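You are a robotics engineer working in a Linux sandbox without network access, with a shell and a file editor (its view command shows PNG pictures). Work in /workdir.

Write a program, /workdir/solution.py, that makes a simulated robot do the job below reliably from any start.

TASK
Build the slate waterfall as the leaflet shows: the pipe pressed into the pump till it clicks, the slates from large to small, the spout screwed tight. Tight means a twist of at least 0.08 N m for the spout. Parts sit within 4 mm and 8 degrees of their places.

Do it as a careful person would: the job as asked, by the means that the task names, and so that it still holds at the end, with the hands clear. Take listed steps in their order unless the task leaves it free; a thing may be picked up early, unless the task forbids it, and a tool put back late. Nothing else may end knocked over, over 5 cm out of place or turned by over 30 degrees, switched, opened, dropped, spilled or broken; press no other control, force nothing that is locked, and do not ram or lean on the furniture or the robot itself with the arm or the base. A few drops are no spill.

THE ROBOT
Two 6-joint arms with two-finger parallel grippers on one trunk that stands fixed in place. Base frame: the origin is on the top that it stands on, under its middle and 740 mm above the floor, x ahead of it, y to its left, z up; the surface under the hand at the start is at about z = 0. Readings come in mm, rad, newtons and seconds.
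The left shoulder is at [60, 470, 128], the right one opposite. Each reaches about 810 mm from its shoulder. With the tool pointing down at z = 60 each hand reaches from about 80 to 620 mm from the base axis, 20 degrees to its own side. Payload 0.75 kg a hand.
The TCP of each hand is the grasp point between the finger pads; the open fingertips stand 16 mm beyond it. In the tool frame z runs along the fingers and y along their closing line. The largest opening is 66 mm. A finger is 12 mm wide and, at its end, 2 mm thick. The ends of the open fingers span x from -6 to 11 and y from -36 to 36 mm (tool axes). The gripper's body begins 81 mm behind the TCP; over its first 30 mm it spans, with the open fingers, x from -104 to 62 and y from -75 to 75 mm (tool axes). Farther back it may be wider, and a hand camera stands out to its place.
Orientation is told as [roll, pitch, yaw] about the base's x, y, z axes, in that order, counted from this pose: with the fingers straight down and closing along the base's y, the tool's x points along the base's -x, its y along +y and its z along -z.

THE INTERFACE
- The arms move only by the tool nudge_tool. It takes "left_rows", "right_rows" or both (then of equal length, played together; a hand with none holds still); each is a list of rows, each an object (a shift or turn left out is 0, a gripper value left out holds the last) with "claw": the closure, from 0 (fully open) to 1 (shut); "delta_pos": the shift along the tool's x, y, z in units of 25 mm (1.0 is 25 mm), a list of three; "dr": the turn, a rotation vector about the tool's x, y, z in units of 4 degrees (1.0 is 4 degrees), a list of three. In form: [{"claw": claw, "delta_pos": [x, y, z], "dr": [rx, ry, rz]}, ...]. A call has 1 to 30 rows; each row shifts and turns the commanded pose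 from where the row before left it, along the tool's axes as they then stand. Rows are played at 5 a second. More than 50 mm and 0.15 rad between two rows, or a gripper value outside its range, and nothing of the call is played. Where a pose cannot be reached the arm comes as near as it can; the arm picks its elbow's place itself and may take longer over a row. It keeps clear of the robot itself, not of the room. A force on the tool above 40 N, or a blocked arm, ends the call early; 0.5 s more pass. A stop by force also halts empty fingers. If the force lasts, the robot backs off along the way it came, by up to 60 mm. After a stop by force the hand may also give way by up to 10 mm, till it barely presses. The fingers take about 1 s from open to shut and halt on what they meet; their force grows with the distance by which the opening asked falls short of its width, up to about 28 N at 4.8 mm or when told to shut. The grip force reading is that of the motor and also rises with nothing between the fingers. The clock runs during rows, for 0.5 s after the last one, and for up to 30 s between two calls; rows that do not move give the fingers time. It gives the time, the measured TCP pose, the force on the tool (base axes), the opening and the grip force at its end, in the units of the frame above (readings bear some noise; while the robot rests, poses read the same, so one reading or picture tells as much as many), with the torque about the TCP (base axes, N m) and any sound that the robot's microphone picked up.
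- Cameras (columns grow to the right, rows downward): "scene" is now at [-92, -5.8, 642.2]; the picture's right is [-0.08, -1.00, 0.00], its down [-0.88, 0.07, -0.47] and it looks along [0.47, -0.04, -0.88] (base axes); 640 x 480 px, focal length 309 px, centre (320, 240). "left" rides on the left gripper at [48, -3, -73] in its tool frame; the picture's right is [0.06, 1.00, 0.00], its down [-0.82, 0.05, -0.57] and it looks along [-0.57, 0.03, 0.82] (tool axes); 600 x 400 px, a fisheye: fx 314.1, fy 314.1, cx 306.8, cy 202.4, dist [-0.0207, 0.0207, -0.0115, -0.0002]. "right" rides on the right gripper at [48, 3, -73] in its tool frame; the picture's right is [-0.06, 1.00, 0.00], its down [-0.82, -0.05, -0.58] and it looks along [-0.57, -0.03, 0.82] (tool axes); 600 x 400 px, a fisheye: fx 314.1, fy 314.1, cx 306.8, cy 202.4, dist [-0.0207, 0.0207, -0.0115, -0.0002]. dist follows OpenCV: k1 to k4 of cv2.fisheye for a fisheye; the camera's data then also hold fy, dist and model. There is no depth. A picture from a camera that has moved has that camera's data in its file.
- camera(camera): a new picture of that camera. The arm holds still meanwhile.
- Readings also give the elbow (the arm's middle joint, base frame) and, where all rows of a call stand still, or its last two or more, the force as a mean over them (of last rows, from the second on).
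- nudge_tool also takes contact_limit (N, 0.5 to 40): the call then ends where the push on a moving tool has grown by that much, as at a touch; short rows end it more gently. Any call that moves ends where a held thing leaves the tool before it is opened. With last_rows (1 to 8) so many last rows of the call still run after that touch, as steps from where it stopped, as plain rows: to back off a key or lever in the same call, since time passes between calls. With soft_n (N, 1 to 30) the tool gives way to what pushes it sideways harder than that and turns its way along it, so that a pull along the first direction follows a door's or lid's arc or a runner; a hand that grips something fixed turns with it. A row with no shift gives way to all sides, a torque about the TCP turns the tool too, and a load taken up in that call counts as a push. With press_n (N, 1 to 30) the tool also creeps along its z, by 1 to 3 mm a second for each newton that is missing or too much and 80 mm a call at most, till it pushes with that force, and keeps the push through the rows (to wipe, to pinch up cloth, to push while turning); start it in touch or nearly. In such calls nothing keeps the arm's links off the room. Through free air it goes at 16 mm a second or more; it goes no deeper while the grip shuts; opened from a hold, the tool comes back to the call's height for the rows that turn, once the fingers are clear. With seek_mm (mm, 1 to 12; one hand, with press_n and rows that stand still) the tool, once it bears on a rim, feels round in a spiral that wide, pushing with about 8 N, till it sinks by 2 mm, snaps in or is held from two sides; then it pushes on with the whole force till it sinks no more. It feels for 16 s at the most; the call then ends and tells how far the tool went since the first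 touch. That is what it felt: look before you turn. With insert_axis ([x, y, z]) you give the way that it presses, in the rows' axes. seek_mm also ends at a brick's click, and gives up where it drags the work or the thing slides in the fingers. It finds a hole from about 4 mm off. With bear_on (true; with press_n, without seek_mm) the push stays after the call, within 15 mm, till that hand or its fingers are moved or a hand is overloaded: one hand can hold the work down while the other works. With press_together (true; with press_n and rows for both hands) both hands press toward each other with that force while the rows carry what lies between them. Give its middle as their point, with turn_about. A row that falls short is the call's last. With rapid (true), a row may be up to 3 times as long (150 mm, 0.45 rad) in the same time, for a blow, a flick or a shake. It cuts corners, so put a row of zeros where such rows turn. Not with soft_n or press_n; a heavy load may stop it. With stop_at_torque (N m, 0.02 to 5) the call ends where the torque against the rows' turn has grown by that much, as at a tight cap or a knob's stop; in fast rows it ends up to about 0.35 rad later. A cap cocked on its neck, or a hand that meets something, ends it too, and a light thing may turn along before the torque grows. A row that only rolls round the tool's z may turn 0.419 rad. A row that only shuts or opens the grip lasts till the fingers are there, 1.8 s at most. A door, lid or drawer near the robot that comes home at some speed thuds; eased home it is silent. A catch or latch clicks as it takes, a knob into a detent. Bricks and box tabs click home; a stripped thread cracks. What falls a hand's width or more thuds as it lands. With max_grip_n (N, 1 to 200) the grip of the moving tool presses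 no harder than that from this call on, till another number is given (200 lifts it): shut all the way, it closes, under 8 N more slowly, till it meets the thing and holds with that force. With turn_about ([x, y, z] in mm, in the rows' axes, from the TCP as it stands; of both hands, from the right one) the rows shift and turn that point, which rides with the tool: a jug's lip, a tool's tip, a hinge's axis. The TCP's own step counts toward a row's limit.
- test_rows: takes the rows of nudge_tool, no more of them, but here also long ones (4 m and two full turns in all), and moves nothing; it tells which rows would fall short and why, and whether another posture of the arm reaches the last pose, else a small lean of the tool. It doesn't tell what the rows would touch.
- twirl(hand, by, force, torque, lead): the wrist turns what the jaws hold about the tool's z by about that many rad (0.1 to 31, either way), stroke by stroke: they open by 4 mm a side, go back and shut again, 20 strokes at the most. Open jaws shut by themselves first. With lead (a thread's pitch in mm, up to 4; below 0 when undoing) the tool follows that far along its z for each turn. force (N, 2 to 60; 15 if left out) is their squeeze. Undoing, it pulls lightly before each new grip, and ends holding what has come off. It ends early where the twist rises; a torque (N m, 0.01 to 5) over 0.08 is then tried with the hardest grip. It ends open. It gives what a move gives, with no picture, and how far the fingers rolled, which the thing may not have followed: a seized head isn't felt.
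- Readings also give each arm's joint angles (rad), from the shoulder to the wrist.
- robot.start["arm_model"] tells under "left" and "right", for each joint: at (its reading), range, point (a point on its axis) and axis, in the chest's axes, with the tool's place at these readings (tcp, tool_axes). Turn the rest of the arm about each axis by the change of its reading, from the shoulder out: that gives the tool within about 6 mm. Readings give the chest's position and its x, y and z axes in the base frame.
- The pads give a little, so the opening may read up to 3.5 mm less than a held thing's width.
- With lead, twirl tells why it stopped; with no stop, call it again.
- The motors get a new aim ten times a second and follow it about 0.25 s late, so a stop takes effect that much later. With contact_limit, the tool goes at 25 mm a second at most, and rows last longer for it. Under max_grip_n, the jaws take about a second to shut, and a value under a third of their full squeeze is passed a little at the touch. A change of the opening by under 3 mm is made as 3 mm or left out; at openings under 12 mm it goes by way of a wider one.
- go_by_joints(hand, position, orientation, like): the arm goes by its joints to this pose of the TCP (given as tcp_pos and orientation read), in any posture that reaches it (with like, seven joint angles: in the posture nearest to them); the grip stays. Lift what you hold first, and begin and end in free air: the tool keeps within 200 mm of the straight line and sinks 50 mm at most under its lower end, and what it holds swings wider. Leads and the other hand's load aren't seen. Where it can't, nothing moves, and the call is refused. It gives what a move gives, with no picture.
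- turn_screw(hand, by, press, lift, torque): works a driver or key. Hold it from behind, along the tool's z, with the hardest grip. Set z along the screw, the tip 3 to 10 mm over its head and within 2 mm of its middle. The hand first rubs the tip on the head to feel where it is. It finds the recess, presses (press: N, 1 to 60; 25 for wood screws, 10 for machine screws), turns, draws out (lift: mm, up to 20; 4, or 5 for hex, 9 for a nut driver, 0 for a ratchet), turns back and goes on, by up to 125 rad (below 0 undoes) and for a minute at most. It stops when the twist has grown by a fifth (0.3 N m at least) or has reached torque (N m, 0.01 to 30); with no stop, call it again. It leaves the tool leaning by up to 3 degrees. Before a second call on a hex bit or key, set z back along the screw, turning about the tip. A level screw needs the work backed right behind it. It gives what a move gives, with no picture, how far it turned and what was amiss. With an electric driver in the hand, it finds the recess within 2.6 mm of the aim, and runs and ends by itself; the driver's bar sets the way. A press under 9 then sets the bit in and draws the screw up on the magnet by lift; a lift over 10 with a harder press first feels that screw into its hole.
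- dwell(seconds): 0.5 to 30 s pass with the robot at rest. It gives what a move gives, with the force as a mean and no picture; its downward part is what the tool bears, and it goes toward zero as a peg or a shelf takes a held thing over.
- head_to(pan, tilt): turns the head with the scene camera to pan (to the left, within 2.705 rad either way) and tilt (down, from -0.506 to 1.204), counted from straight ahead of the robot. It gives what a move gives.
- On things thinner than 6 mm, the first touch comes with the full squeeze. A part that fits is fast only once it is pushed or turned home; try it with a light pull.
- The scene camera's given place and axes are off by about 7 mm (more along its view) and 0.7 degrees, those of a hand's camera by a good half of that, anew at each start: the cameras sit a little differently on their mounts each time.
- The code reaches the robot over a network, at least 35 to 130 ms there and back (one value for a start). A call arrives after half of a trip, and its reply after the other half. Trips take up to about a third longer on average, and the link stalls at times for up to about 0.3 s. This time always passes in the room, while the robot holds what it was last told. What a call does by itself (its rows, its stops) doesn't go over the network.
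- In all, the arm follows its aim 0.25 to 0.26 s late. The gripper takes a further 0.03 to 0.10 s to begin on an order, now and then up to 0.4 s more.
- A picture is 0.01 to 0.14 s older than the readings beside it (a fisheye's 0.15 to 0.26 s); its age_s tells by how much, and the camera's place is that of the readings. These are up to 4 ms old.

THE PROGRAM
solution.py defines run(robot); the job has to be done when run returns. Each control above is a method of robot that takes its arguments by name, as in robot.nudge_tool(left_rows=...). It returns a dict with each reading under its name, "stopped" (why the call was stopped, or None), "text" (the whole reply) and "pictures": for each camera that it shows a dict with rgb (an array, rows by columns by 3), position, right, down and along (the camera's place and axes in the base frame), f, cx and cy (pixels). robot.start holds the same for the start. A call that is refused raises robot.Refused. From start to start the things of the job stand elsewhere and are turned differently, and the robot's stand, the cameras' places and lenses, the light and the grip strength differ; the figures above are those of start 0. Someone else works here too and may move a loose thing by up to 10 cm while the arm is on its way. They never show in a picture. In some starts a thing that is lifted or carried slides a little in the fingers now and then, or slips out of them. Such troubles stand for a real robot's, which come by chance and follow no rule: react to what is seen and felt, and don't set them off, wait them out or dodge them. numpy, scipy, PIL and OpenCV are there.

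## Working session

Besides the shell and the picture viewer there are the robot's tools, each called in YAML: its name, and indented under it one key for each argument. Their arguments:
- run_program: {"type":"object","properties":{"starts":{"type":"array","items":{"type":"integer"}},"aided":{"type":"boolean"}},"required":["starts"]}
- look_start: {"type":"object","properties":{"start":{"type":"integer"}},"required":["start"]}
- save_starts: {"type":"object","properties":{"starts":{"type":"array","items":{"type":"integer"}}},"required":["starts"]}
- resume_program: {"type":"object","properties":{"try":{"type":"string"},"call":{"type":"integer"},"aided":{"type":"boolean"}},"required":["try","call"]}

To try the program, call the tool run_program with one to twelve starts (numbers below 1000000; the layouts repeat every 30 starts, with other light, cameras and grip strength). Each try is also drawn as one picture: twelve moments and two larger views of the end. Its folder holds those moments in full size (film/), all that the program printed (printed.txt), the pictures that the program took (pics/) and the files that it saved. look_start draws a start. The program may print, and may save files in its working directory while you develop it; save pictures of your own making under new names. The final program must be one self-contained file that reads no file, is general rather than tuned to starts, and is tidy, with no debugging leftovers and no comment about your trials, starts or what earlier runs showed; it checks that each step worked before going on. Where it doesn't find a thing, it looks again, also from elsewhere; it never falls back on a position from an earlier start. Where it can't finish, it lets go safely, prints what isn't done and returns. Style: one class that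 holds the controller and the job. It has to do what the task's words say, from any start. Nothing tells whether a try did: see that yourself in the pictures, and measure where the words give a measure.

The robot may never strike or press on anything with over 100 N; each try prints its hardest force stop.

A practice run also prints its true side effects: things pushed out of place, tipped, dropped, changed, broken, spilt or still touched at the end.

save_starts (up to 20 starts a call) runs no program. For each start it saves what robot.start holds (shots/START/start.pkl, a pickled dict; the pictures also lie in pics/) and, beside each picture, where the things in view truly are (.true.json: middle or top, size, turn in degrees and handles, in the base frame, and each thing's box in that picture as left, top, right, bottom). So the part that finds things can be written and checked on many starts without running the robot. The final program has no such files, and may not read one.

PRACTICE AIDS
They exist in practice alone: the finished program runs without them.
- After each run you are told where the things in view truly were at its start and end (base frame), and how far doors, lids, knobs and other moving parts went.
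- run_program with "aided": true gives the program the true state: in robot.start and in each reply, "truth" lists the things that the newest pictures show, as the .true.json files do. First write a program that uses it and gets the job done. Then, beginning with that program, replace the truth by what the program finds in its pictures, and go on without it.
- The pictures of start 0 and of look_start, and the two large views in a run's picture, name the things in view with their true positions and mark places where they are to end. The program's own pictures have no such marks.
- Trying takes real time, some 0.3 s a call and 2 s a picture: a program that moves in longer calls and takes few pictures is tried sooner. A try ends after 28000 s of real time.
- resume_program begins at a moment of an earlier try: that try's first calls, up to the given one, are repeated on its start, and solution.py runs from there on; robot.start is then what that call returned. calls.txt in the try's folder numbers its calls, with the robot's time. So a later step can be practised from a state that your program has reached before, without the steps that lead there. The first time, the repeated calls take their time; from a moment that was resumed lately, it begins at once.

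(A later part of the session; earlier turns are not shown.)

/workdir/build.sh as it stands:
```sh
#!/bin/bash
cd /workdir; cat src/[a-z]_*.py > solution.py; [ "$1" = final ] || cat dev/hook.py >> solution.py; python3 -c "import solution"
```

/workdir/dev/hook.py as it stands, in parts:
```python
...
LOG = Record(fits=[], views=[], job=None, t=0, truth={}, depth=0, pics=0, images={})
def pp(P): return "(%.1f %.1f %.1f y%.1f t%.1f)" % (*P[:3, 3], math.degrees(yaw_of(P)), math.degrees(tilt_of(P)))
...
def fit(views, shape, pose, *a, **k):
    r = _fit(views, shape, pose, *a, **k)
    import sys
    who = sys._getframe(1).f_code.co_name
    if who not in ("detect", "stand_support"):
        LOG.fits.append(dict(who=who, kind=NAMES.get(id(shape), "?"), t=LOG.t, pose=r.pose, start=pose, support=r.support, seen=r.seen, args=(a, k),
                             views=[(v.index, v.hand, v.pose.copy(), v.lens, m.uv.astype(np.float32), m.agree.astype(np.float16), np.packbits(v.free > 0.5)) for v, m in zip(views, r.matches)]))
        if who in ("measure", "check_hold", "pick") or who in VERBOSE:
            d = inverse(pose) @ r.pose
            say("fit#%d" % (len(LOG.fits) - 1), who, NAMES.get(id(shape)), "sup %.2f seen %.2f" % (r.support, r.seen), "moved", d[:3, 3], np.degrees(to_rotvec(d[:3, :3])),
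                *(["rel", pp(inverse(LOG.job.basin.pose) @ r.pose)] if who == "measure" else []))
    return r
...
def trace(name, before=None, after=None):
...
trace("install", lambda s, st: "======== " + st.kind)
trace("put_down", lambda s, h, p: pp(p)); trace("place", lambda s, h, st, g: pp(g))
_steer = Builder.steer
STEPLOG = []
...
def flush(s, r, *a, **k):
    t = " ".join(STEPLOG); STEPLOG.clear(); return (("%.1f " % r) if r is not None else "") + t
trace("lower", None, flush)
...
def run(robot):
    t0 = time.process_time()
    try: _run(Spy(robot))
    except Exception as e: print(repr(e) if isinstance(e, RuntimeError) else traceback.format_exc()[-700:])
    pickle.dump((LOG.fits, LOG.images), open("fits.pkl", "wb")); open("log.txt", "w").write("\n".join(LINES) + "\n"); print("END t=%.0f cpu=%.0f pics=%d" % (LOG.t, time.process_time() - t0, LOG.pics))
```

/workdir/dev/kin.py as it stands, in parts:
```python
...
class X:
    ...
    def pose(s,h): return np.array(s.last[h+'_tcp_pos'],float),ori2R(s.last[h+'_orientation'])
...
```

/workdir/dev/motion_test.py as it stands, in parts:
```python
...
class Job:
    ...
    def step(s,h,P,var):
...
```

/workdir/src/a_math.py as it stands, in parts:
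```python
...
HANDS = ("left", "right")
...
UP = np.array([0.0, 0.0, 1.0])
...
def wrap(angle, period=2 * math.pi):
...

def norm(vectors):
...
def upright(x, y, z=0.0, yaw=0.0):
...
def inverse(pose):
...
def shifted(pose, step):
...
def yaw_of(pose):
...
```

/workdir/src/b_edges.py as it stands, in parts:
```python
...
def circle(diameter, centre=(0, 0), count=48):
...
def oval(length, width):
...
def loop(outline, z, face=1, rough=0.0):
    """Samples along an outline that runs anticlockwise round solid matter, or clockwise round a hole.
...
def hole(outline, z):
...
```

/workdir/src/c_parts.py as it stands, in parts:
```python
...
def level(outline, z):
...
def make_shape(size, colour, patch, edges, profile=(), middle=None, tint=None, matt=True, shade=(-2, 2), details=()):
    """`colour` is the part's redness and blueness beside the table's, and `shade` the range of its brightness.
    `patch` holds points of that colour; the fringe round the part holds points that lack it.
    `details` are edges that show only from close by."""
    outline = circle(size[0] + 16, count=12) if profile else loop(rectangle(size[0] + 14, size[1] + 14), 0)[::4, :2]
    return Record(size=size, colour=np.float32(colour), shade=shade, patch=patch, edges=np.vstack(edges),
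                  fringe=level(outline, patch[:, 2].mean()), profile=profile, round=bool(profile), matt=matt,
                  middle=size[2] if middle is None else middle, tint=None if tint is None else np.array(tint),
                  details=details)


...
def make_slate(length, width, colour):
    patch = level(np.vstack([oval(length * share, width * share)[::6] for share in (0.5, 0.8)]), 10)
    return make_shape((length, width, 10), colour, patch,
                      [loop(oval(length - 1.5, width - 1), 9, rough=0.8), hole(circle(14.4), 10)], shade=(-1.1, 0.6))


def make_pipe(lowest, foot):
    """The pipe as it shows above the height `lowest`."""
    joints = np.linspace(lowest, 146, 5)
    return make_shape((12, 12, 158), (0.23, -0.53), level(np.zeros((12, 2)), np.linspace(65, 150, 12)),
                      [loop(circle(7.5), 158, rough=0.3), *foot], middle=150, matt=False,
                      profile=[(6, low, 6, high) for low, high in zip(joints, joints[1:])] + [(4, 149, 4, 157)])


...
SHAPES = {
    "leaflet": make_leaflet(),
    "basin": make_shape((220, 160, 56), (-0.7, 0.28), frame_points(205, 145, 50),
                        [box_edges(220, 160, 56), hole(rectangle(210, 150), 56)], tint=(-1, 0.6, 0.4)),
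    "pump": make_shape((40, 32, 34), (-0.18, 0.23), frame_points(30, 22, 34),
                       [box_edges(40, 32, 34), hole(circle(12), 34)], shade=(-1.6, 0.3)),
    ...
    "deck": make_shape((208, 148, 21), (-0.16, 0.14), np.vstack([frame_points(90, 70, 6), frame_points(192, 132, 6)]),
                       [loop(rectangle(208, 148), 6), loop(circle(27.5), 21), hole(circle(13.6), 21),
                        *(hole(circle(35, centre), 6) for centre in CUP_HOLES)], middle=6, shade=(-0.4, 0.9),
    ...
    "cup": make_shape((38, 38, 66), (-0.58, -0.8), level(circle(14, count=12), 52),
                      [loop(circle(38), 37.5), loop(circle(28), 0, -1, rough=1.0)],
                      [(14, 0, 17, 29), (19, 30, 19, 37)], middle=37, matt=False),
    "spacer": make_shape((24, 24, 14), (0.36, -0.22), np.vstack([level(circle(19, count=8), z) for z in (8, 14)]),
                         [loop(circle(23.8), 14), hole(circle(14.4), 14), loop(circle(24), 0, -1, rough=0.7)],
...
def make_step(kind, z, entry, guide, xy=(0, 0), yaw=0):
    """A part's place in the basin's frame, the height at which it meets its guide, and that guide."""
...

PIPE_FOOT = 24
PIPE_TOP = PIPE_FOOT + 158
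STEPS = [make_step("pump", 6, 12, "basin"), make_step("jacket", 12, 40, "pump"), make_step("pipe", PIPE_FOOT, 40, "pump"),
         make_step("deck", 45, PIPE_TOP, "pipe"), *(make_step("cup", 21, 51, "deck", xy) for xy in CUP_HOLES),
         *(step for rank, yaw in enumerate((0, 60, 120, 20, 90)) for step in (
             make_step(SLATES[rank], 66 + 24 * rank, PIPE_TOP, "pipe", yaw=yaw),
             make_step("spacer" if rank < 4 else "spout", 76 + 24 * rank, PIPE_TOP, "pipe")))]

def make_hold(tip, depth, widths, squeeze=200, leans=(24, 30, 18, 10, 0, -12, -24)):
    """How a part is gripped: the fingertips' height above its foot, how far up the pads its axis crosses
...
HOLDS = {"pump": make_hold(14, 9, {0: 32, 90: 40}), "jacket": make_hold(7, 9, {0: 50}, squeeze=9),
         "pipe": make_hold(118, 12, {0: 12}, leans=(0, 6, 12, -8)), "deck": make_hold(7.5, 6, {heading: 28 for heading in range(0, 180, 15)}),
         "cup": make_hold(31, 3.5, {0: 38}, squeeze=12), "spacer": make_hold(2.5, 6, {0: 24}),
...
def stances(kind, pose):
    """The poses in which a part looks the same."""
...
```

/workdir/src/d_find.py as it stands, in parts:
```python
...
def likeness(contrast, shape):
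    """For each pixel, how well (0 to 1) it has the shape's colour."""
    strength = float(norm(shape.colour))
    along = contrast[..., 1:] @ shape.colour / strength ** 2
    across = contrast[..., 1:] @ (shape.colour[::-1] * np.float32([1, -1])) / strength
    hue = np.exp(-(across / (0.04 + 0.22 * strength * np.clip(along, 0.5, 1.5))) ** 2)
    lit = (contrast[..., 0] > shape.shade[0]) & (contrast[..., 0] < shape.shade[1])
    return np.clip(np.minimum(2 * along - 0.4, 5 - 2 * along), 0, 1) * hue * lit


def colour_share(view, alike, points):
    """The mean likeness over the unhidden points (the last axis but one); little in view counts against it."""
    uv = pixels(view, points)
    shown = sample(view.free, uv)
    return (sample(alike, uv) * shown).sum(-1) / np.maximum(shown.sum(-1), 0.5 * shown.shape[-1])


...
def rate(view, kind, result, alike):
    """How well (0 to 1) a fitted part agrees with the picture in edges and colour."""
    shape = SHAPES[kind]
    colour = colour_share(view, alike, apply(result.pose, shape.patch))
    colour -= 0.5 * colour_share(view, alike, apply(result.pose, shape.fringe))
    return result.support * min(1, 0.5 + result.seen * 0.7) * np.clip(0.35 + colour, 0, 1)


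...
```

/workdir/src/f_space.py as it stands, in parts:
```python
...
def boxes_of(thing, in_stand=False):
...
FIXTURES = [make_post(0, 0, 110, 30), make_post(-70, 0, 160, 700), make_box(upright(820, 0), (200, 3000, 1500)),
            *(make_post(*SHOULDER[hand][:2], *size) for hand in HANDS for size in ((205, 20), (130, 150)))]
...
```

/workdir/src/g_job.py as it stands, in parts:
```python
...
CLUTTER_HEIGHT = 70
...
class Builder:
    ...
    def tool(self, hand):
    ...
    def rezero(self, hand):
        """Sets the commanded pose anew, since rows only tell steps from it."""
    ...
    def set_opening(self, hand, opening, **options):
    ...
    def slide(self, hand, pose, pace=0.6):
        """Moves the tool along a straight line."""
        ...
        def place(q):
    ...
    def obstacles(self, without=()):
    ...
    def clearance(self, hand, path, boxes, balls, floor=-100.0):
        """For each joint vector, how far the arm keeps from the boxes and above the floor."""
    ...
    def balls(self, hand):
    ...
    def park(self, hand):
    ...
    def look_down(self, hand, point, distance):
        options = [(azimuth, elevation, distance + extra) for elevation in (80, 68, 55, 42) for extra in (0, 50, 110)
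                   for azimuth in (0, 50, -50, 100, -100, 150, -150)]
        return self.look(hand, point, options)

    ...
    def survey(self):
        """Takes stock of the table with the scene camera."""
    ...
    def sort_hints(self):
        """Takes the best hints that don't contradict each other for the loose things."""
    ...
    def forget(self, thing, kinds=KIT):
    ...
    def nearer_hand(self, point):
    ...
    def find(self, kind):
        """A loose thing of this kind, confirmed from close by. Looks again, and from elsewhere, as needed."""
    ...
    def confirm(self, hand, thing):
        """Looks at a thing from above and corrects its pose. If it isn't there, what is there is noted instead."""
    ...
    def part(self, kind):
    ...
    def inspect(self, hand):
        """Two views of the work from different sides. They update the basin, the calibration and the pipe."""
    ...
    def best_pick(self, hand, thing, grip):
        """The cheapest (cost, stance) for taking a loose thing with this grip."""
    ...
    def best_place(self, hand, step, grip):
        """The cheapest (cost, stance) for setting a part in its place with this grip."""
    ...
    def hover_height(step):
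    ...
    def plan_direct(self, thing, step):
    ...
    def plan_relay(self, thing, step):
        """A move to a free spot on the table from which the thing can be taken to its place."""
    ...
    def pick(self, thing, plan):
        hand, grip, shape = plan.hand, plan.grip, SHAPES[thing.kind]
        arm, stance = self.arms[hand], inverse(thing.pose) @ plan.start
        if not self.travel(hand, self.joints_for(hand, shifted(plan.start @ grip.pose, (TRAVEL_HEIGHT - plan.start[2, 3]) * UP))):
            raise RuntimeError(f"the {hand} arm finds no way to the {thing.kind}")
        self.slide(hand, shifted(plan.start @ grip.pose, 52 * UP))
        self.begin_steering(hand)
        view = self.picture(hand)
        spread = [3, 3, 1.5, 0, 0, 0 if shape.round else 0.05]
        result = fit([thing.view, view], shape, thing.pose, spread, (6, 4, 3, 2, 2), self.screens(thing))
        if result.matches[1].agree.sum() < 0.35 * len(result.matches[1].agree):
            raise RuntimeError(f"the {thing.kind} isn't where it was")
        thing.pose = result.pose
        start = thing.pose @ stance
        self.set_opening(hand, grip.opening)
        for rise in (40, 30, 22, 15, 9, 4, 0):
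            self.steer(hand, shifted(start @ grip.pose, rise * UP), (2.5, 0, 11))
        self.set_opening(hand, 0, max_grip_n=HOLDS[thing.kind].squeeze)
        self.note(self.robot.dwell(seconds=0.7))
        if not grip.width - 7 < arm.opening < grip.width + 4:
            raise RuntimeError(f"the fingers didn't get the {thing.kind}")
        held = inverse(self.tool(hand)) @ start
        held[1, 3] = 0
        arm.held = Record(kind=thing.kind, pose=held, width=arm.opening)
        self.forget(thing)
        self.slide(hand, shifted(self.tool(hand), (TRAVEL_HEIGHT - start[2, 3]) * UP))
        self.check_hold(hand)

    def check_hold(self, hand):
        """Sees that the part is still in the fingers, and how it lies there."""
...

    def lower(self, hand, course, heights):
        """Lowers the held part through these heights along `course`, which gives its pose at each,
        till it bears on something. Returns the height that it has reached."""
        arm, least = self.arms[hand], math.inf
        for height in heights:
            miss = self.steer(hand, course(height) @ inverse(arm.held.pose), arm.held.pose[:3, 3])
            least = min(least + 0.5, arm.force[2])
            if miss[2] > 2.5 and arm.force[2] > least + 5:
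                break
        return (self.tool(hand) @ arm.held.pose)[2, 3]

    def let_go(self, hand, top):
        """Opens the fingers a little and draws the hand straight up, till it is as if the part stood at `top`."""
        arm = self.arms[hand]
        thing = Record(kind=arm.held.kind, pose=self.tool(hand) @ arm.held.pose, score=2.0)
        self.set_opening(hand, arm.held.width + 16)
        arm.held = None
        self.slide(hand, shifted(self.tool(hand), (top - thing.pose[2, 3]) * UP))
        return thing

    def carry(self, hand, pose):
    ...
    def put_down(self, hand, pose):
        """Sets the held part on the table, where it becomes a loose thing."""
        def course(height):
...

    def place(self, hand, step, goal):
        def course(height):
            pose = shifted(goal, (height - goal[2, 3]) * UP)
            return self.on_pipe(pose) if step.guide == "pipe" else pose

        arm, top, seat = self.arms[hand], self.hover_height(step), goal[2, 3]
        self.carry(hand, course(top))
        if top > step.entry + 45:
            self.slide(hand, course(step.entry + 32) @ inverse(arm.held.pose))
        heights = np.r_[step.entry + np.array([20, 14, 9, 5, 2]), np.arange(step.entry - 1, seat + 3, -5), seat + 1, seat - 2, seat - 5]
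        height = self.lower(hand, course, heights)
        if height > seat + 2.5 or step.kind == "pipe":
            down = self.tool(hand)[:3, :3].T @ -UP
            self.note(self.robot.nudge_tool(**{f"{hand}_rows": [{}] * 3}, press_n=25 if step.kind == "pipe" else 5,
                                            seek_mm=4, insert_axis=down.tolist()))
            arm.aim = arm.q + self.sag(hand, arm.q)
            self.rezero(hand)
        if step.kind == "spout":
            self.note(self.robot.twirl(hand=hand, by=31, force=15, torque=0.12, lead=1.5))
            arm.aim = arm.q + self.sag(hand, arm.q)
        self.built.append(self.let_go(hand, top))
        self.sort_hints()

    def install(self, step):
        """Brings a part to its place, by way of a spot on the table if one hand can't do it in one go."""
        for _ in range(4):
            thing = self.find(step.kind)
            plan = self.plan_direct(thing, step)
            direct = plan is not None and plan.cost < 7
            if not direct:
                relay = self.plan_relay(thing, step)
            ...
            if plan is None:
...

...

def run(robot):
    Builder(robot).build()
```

View /workdir/view/a.png

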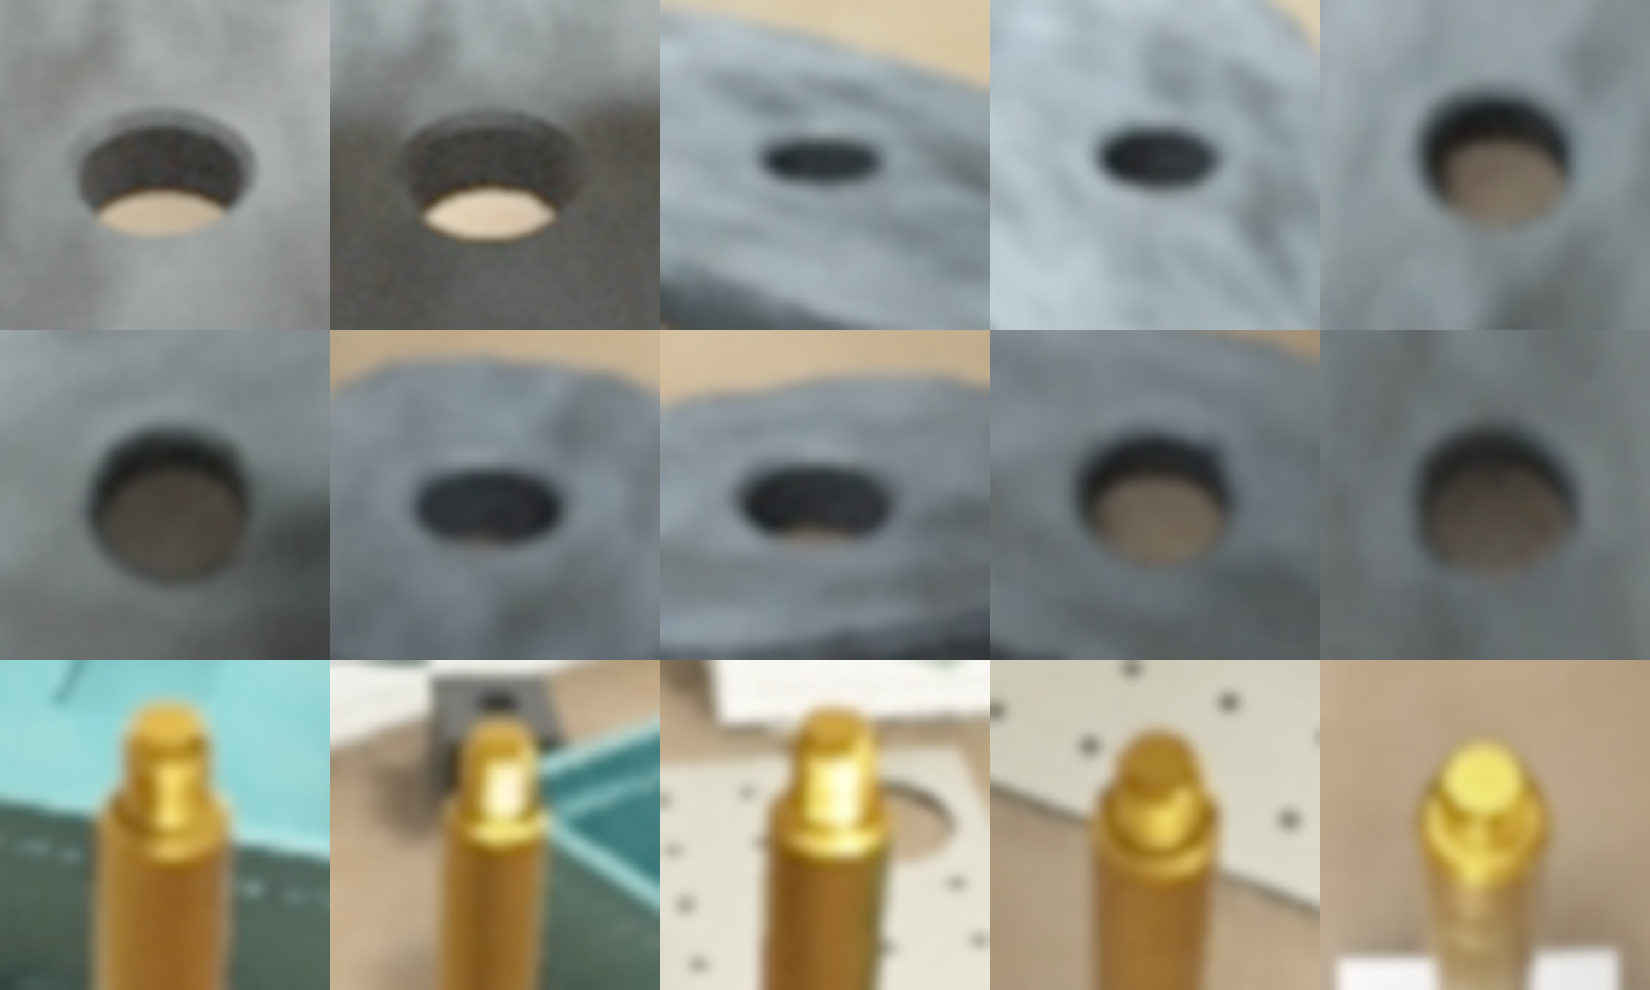

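```bash
cd /workdir && python3 - <<'E'
p='src/c_parts.py'; s=open(p).read()
s=s.replace("[loop(oval(length - 1.5, width - 1), 9, rough=0.8), hole(circle(14.4), 10)]","[loop(oval(length - 1.5, width - 1), 9.5, rough=0.8), hole(circle(13.6), 9.3)]")
s=s.replace("[loop(circle(7.5), 158, rough=0.3), *foot]","[loop(circle(7), 157.7, rough=0.4), *foot]")
s=s.replace("[loop(circle(38), 37.5), loop(circle(28), 0, -1, rough=1.0)]","[loop(circle(38), 38), loop(circle(38), 29.5, -1, rough=0.5), loop(circle(28), 0, -1, rough=1.0)]")
s=s.replace("loop(circle(27.5), 21), hole(circle(13.6), 21)","loop(circle(27.2), 21.2), hole(circle(13.3), 21.4)")
s=s.replace('"pipe": make_hold(118, 12, {0: 12}, leans=(0, 6, 12, -8))','"pipe": make_hold(31, 12, {0: 12})')
s=s.replace("PIPE_FOOT = 24","PIPE_FOOT = 26").replace('make_step("deck", 45,','make_step("deck", 46,').replace('make_step("cup", 21, 51,','make_step("cup", 23, 52,').replace("66 + 24 * rank","67 + 24 * rank").replace("76 + 24 * rank","77 + 24 * rank")
s=s.replace("(0.36, -0.22), np.vstack([level(circle(19","[(0.36, -0.22), (0.24, -0.45)], np.vstack([level(circle(19")
s=s.replace("colour=np.float32(colour)","colours=np.float32(colour).reshape(-1, 2)")
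open(p,'w').write(s)
p='src/d_find.py'; s=open(p).read()
a=s.index("    strength = float(norm(shape.colour))"); b=s.index("def colour_share")
s=s[:a]+'''    best = np.zeros(contrast.shape[:2], np.float32)
    for colour in shape.colours:
        strength = float(norm(colour))
        along = contrast[..., 1:] @ colour / strength ** 2
        across = contrast[..., 1:] @ (colour[::-1] * np.float32([1, -1])) / strength
        hue = np.exp(-(across / (0.04 + 0.22 * strength * np.clip(along, 0.5, 1.5))) ** 2)
        best = np.maximum(best, np.clip(np.minimum(2 * along - 0.4, 5 - 2 * along), 0, 1) * hue)
    return best * ((contrast[..., 0] > shape.shade[0]) & (contrast[..., 0] < shape.shade[1]))


'''+s[b:]
s=s.replace("np.clip(0.35 + colour, 0, 1)","np.clip((0.6 if view.hand else 0.35) + colour, 0, 1)")
open(p,'w').write(s)
p='src/g_job.py'; s=open(p).read()
s=s.replace("for elevation in (80, 68, 55, 42) for extra in (0, 50, 110)","for elevation in (70, 60, 80, 50, 42) for extra in (0, 50, 110)")
s=s.replace('''        self.carry(hand, course(top))
        if top > step.entry + 45:
            self.slide(hand, course(step.entry + 32) @ inverse(arm.held.pose))
        heights = np.r_[step.entry + np.array([20, 14, 9, 5, 2]),''','''        view = self.carry(hand, course(top))
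        if top > step.entry + 45:
            self.slide(hand, course(step.entry + 32) @ inverse(arm.held.pose))
            view = self.check_hold(hand)
        self.check_guide(hand, view, self.part(step.guide))
        goal = min(stances(step.kind, self.goal(step)), key=lambda pose: abs(wrap(yaw_of(pose) - yaw_of(goal))))
        heights = np.r_[step.entry + np.array([20, 14, 9, 5, 2]),''')
s=s.replace('''    def lower(self, hand''','''    def check_guide(self, hand, view, guide):
        """Corrects the pose of what the held part is to go on or into, if enough of it shows past that part."""
        held, shape = self.arms[hand].held, SHAPES[guide.kind]
        view.pose = self.tool(hand) @ view.pose
        screens = self.screens(guide) + boxes_of(Record(kind=held.kind, pose=self.tool(hand) @ held.pose))
        result = fit([view], shape, guide.pose, [1, 1, 0.5, 0, 0, 0 if shape.round else 0.01], (6, 4, 3, 2, 2), screens)
        if len(result.matches[0].agree) > 25 and result.support > 0.55:
            guide.pose = result.pose

    def lower(self, hand''')
s=s.replace("press_n=25 if","press_n=28 if")
open(p,'w').write(s)
p='dev/hook.py'; s=open(p).read()
s=s.replace('("measure", "check_hold", "pick")','("measure", "check_hold", "pick", "check_guide")')
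s=s.replace("support=r.support, seen=r.seen,","support=r.support, seen=r.seen, tools={h: LOG.job.tool(h) for h in HANDS},")
open(p,'w').write(s)
E
./build.sh
```

```text
(no output)
```

run_program:
  starts: [60]
  aided: true

```text
start 60: the program ran to its end; ended at 101 s after 56 calls; force stops 0; side effects: none; picture: runs/018_start60/film.png
truly, at the start (base frame, mm): waterfall basin middle [178.0, 9.0, 28.0], turned 2.0 degrees; cordless pump middle [396.0, 75.0, 17.0], turned -100.0 degrees; filter jacket middle [35.0, 168.0, 13.0], turned -119.0 degrees; basin deck middle [334.0, 295.0, 11.0], turned -90.0 degrees; largest slate middle [189.0, -203.0, 5.0], turned -84.0 degrees; spacer middle [347.0, -129.0, 7.0], turned -92.0 degrees; large slate middle [414.0, -182.0, 5.0], turned -84.0 degrees; spacer middle [355.0, -453.0, 7.0], turned 47.0 degrees; middle slate middle [386.0, -47.0, 5.0], turned 47.0 degrees; spacer middle [357.0, -303.0, 7.0], turned -123.0 degrees; small slate middle [31.0, -131.0, 5.0], turned -117.0 degrees; spacer middle [438.0, -363.0, 7.0], turned -86.0 degrees; smallest slate middle [276.0, -313.0, 5.0], turned 160.0 degrees; plant cup middle [161.0, -342.0, 33.0], turned -166.0 degrees; plant cup middle [349.0, -509.0, 33.0], turned -8.0 degrees; riser pipe middle [158.0, 322.0, 84.0], turned -101.0 degrees
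truly, at the end (base frame, mm): waterfall basin middle [178.0, 9.0, 28.0], turned 2.0 degrees; cordless pump middle [435.0, 33.0, 17.0], turned -103.0 degrees; filter jacket middle [35.0, 168.0, 13.0], turned -119.0 degrees; basin deck middle [334.0, 295.0, 11.0], turned -90.0 degrees; largest slate middle [189.0, -203.0, 5.0], turned -84.0 degrees; spacer middle [347.0, -129.0, 7.0], turned -92.0 degrees; large slate middle [414.0, -182.0, 5.0], turned -84.0 degrees; spacer middle [355.0, -453.0, 7.0], turned 47.0 degrees; middle slate middle [386.0, -47.0, 5.0], turned 47.0 degrees; spacer middle [357.0, -303.0, 7.0], turned -123.0 degrees; small slate middle [31.0, -131.0, 5.0], turned -117.0 degrees; spacer middle [438.0, -363.0, 7.0], turned -86.0 degrees; smallest slate middle [276.0, -313.0, 5.0], turned 160.0 degrees; plant cup middle [161.0, -342.0, 33.0], turned -166.0 degrees; plant cup middle [349.0, -509.0, 33.0], turned -8.0 degrees; riser pipe middle [158.0, 322.0, 84.0], turned -101.0 degrees
RuntimeError("the pump isn't where it was")
END t=101 cpu=7 pics=17
```

```bash
cd /workdir && W=300 ./lg 018 | sed -n '/== pipe/,/== cup/p' | grep -v steps; ./lg 018 'install|TROUBLE|REPLY|False' | tail -32
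```

```text
  90 install ======== pump
 101 TROUBLE in pick the pump isn't where it was
```

```bash
cd /workdir && python3 - <<'E'
p='src/g_job.py'; s=open(p).read()
a=s.index("    def install(self, step):"); b=s.index("def run(robot)")
s=s[:a]+'''    def recover(self):
        """Brings the hands straight up into free air. A part that has left the fingers is looked for below them."""
        for hand, arm in self.arms.items():
            if arm.held and arm.opening < arm.held.width - 5:
                spot = (self.tool(hand) @ arm.held.pose)[:2, 3]
                self.hints.append(Record(kind=arm.held.kind, pose=upright(*spot), score=3.0))
                self.sort_hints()
                arm.held = None
            if not arm.parked:
                if arm.held is None:
                    self.set_opening(hand, arm.opening + 12)
                for _ in range(8):
                    if self.clearance(hand, arm.q, self.obstacles()[len(FIXTURES):], self.balls(hand), CLUTTER_HEIGHT)[0] < 12:
                        self.slide(hand, shifted(self.tool(hand), 30 * UP))
                self.rezero(hand)

    def fetch(self, step):
        """Takes the step's part in a hand that can place it, by way of a spot on the table if need be."""
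        for _ in range(5):
            thing = self.find(step.kind)
            plan = self.plan_direct(thing, step)
            direct = plan is not None and plan.cost < 7
            if not direct:
                relay = self.plan_relay(thing, step)
                direct = plan is not None and (relay is None or plan.cost < relay.cost + 2)
                plan = plan if direct else relay
            if plan is None:
                raise RuntimeError(f"no hand can take the {step.kind} to its place")
            if direct and self.sighted_by != plan.hand:
                self.inspect(plan.hand)
            if thing.view.hand != plan.hand and not self.confirm(plan.hand, thing):
                continue
            plan.start = self.best_pick(plan.hand, thing, plan.grip)[1]
            self.pick(thing, plan)
            if direct:
                return plan.hand
            self.put_down(plan.hand, plan.end)
        raise RuntimeError(f"the {step.kind} can't be brought to a hand")

    def fault(self, step, thing):
        """What is amiss with a part that has just been set in its place, or None."""
        if thing.support < 0.45:
            return f"the {step.kind} isn't seen in its place"
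        miss = min((inverse(goal) @ thing.pose for goal in stances(step.kind, self.goal(step))),
                   key=lambda pose: abs(yaw_of(pose)))
        if norm(miss[:2, 3]) > 3.5 or miss[2, 3] > 3 or abs(yaw_of(miss)) > 0.09 and not SHAPES[step.kind].round:
            return f"the {step.kind} sits off its place"
        return None

    def install(self, step):
        """Does one step of the leaflet and sees that it has worked; after trouble it tries again."""
        for attempt in range(6):
            try:
                hand = next((hand for hand in HANDS if self.arms[hand].held), None) or self.fetch(step)
                self.place(hand, step)
                self.inspect(hand)
                fault = self.fault(step, self.built[-1])
                if fault is None:
                    return
                raise SystemError(fault)
            except RuntimeError:
                if attempt == 5:
                    raise
                self.recover()

    def build(self):
        self.survey()
        self.basin = next(thing for thing in self.loose if thing.kind == "basin")
        self.built.append(self.basin)
        self.forget(self.basin, ["basin"])
        self.inspect(self.nearer_hand(self.basin.pose[:3, 3]))
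        for step in STEPS:
            self.install(step)
        for hand in HANDS:
            self.park(hand)


'''+s[b:]
s=s.replace('''    def place(self, hand, step, goal):
''','''    def place(self, hand, step):
''').replace('''        arm, top, seat = self.arms[hand], self.hover_height(step), goal[2, 3]
''','''        arm, top = self.arms[hand], self.hover_height(step)
        goal = self.best_place(hand, step, arm.held.grip)[1]
        seat = goal[2, 3]
''').replace("pose=held, width=arm.opening)","pose=held, width=arm.opening, grip=grip)")
s=s.replace("score=2.0)\n        self.set_opening(hand, arm.held.width + 16)","score=2.0, support=0.0)\n        self.set_opening(hand, arm.held.width + 16)")
open(p,'w').write(s)
p='dev/hook.py'; s=open(p).read()
s=s.replace('''trace("place", lambda s, h, st, g: pp(g))''','''trace("place", lambda s, h, st: h); trace("recover", lambda s: ""); trace("fetch")''')
s=s.replace("isinstance(e, RuntimeError) else","isinstance(e, (RuntimeError, SystemError)) else")
s=s.replace('''t = " ".join(STEPLOG); STEPLOG''','''t = " ".join(STEPLOG if len(STEPLOG) < 14 else STEPLOG[2:9] + [".."] + STEPLOG[-5:]); STEPLOG''')
open(p,'w').write(s)
E
./build.sh
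```

```text
(no output)
```

run_program:
  starts: [60]
  aided: true

```text
start 60: the program ran to its end; ended at 830 s after 476 calls; force stops 2, the hardest at 53 N; side effects: none; picture: runs/019_start60/film.png
truly, at the start (base frame, mm): waterfall basin middle [178.0, 9.0, 28.0], turned 2.0 degrees; cordless pump middle [396.0, 75.0, 17.0], turned -100.0 degrees; filter jacket middle [35.0, 168.0, 13.0], turned -119.0 degrees; basin deck middle [334.0, 295.0, 11.0], turned -90.0 degrees; largest slate middle [189.0, -203.0, 5.0], turned -84.0 degrees; spacer middle [347.0, -129.0, 7.0], turned -92.0 degrees; large slate middle [414.0, -182.0, 5.0], turned -84.0 degrees; spacer middle [355.0, -453.0, 7.0], turned 47.0 degrees; middle slate middle [386.0, -47.0, 5.0], turned 47.0 degrees; spacer middle [357.0, -303.0, 7.0], turned -123.0 degrees; small slate middle [31.0, -131.0, 5.0], turned -117.0 degrees; spacer middle [438.0, -363.0, 7.0], turned -86.0 degrees; smallest slate middle [276.0, -313.0, 5.0], turned 160.0 degrees; plant cup middle [161.0, -342.0, 33.0], turned -166.0 degrees; plant cup middle [349.0, -509.0, 33.0], turned -8.0 degrees; riser pipe middle [158.0, 322.0, 84.0], turned -101.0 degrees
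truly, at the end (base frame, mm): waterfall basin middle [178.0, 9.0, 28.0], turned 2.0 degrees; cordless pump middle [177.0, 9.0, 23.0], turned 3.0 degrees; filter jacket middle [178.0, 8.0, 25.0], turned 3.0 degrees; basin deck middle [334.0, 295.0, 11.0], turned -90.0 degrees; largest slate middle [189.0, -203.0, 5.0], turned -84.0 degrees; spacer middle [347.0, -129.0, 7.0], turned -92.0 degrees; large slate middle [414.0, -182.0, 5.0], turned -84.0 degrees; spacer middle [355.0, -453.0, 7.0], turned 47.0 degrees; middle slate middle [386.0, -47.0, 5.0], turned 47.0 degrees; spacer middle [357.0, -303.0, 7.0], turned -123.0 degrees; small slate middle [31.0, -131.0, 5.0], turned -117.0 degrees; spacer middle [438.0, -363.0, 7.0], turned -86.0 degrees; smallest slate middle [276.0, -313.0, 5.0], turned 160.0 degrees; plant cup middle [161.0, -342.0, 33.0], turned -166.0 degrees; plant cup middle [349.0, -509.0, 33.0], turned -8.0 degrees; riser pipe middle [160.0, 317.0, 84.0], turned -102.0 degrees
RuntimeError('no pipe was found')
END t=830 cpu=35 pics=115
```

```bash
cd /workdir && W=300 ./lg 019 | sed -n '/== pipe/,/== cup/p' | grep -v steps; ./lg 019 'install|TROUBLE|REPLY|False' | tail -32
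```

```text
 199 install ======== pipe
 205 confirm -> True left pipe (156.3 323.2 5.0 y0.0 t0.0) 1.90 #46 true riser pipe [158.0, 322.0, 84.0] y-101
 205 pick pipe left lean 18 w 12 cost 4.0 from (156.3 323.2 5.0 y-105.0 t0.0) to (178.1 10.8 26.0 y-71.7 t0.0)
 213 fit#47 pick pipe sup 0.90 seen 0.90 moved [-0.2 -0.  -0.2] [0. 0. 0.]
 221 REPLY nudge_tool stopped in row 1 (left hand): the force on the tool passed its limit at 48 N (the readings are from after the stop); the commanded pose is now the measured one ['stops so far: 1, the hardest at 48 N']
 221 TROUBLE in pick the left arm was stopped: stopped in row 1 (left hand): the force on the tool passed its limit at 48 N (the readings are from after the stop); the commanded pose is now the measured one
 221 recover 
 237 confirm -> True left pipe (156.5 323.2 4.8 y0.0 t0.0) 1.88 #49 true riser pipe [158.0, 322.0, 84.0] y-102
 237 pick pipe left lean 0 w 12 cost 4.0 from (156.5 323.2 4.8 y-90.0 t0.0) to (178.1 10.8 26.0 y-71.7 t0.0)
 245 fit#50 pick pipe sup 0.87 seen 0.91 moved [-0.7  0.1  0.1] [0. 0. 0.]
 252 REPLY nudge_tool stopped in row 1 (left hand): the force on the tool passed its limit at 53 N (the readings are from after the stop); the commanded pose is now the measured one ['stops so far: 2, the hardest at 53 N']
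 252 TROUBLE in pick the left arm was stopped: stopped in row 1 (left hand): the force on the tool passed its limit at 53 N (the readings are from after the stop); the commanded pose is now the measured one
 252 recover 
 268 confirm -> False left pipe (155.9 323.3 4.9 y0.0 t0.0) 1.88 #51 true riser pipe [160.0, 317.0, 84.0] y-102
 272 confirm -> False left pipe (181.7 341.6 5.0 y0.0 t0.0) 0.61 #52
 285 survey -> leaflets [array([490.9,  21.9]), array([ 486. , -912.4])] deck(333,297)1.93 middle(387,-45)1.65 largest(197,-210)0.98 large(428,-190)0.95 smallest(285,-321)0.95 spout(348,-229)0.86 spacer(368,-312)0.86 cup(168,-352)0.85 cup(361,-524)0.83 spacer(359,-134)0.82 spacer(452,-376)0.81 space
 360 calibrated right [0.34, 0.43, 0.33, 0.38, 0.32, 0.3, 0.4, 0.41, 0.42] [-1.6 -0.4  0.1  5.   0.3  2.5] [-5.8 -1.  -0. ]
 450 TROUBLE in fetch no pipe was found
 450 recover 
 462 survey -> leaflets [array([490.9,  21.9]), array([ 486. , -912.4])] deck(333,297)1.93 middle(387,-45)1.65 largest(197,-210)0.98 smallest(285,-321)0.95 large(428,-190)0.95 spout(348,-229)0.86 spacer(368,-312)0.86 cup(168,-352)0.85 cup(361,-524)0.83 spacer(451,-374)0.82 spacer(359,-134)0.82 space
 576 TROUBLE in fetch no pipe was found
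 576 recover 
 588 survey -> leaflets [array([490.9,  21.9]), array([ 486. , -912.4])] deck(333,297)1.93 middle(387,-45)1.65 largest(197,-210)0.98 smallest(285,-321)0.95 large(428,-190)0.95 spout(348,-229)0.88 spacer(368,-312)0.87 cup(168,-352)0.85 cup(361,-524)0.83 small(36,-134)0.83 spacer(451,-374)0.82 spacer(
 703 TROUBLE in fetch no pipe was found
 703 recover 
 715 survey -> leaflets [array([490.9,  21.9]), array([ 486. , -912.4])] deck(333,297)1.93 middle(387,-45)1.65 largest(197,-210)0.98 smallest(285,-321)0.95 large(428,-190)0.95 spout(348,-229)0.88 spacer(368,-312)0.87 cup(168,-352)0.85 cup(361,-524)0.83 small(36,-134)0.83 spacer(451,-374)0.82 spacer(
 830 TROUBLE in fetch no pipe was found
  85 install ======== pump
 141 install ======== jacket
 199 install ======== pipe
 221 REPLY nudge_tool stopped in row 1 (left hand): the force on the tool passed its limit at 48 N (the readings are from after the stop); the commanded pose is now the measured one ['stops so far: 1, the hardest at 48 N']
 221 TROUBLE in pick the left arm was stopped: stopped in row 1 (left hand): the force on the tool passed its limit at 48 N (the readings are from after the stop); the commanded pose is now the measured one
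 252 REPLY nudge_tool stopped in row 1 (left hand): the force on the tool passed its limit at 53 N (the readings are from after the stop); the commanded pose is now the measured one ['stops so far: 2, the hardest at 53 N']
 252 TROUBLE in pick the left arm was stopped: stopped in row 1 (left hand): the force on the tool passed its limit at 53 N (the readings are from after the stop); the commanded pose is now the measured one
 268 confirm -> False left pipe (155.9 323.3 4.9 y0.0 t0.0) 1.88 #51 true riser pipe [160.0, 317.0, 84.0] y-102
 272 confirm -> False left pipe (181.7 341.6 5.0 y0.0 t0.0) 0.61 #52
 450 TROUBLE in fetch no pipe was found
 576 TROUBLE in fetch no pipe was found
 703 TROUBLE in fetch no pipe was found
 830 TROUBLE in fetch no pipe was found
```

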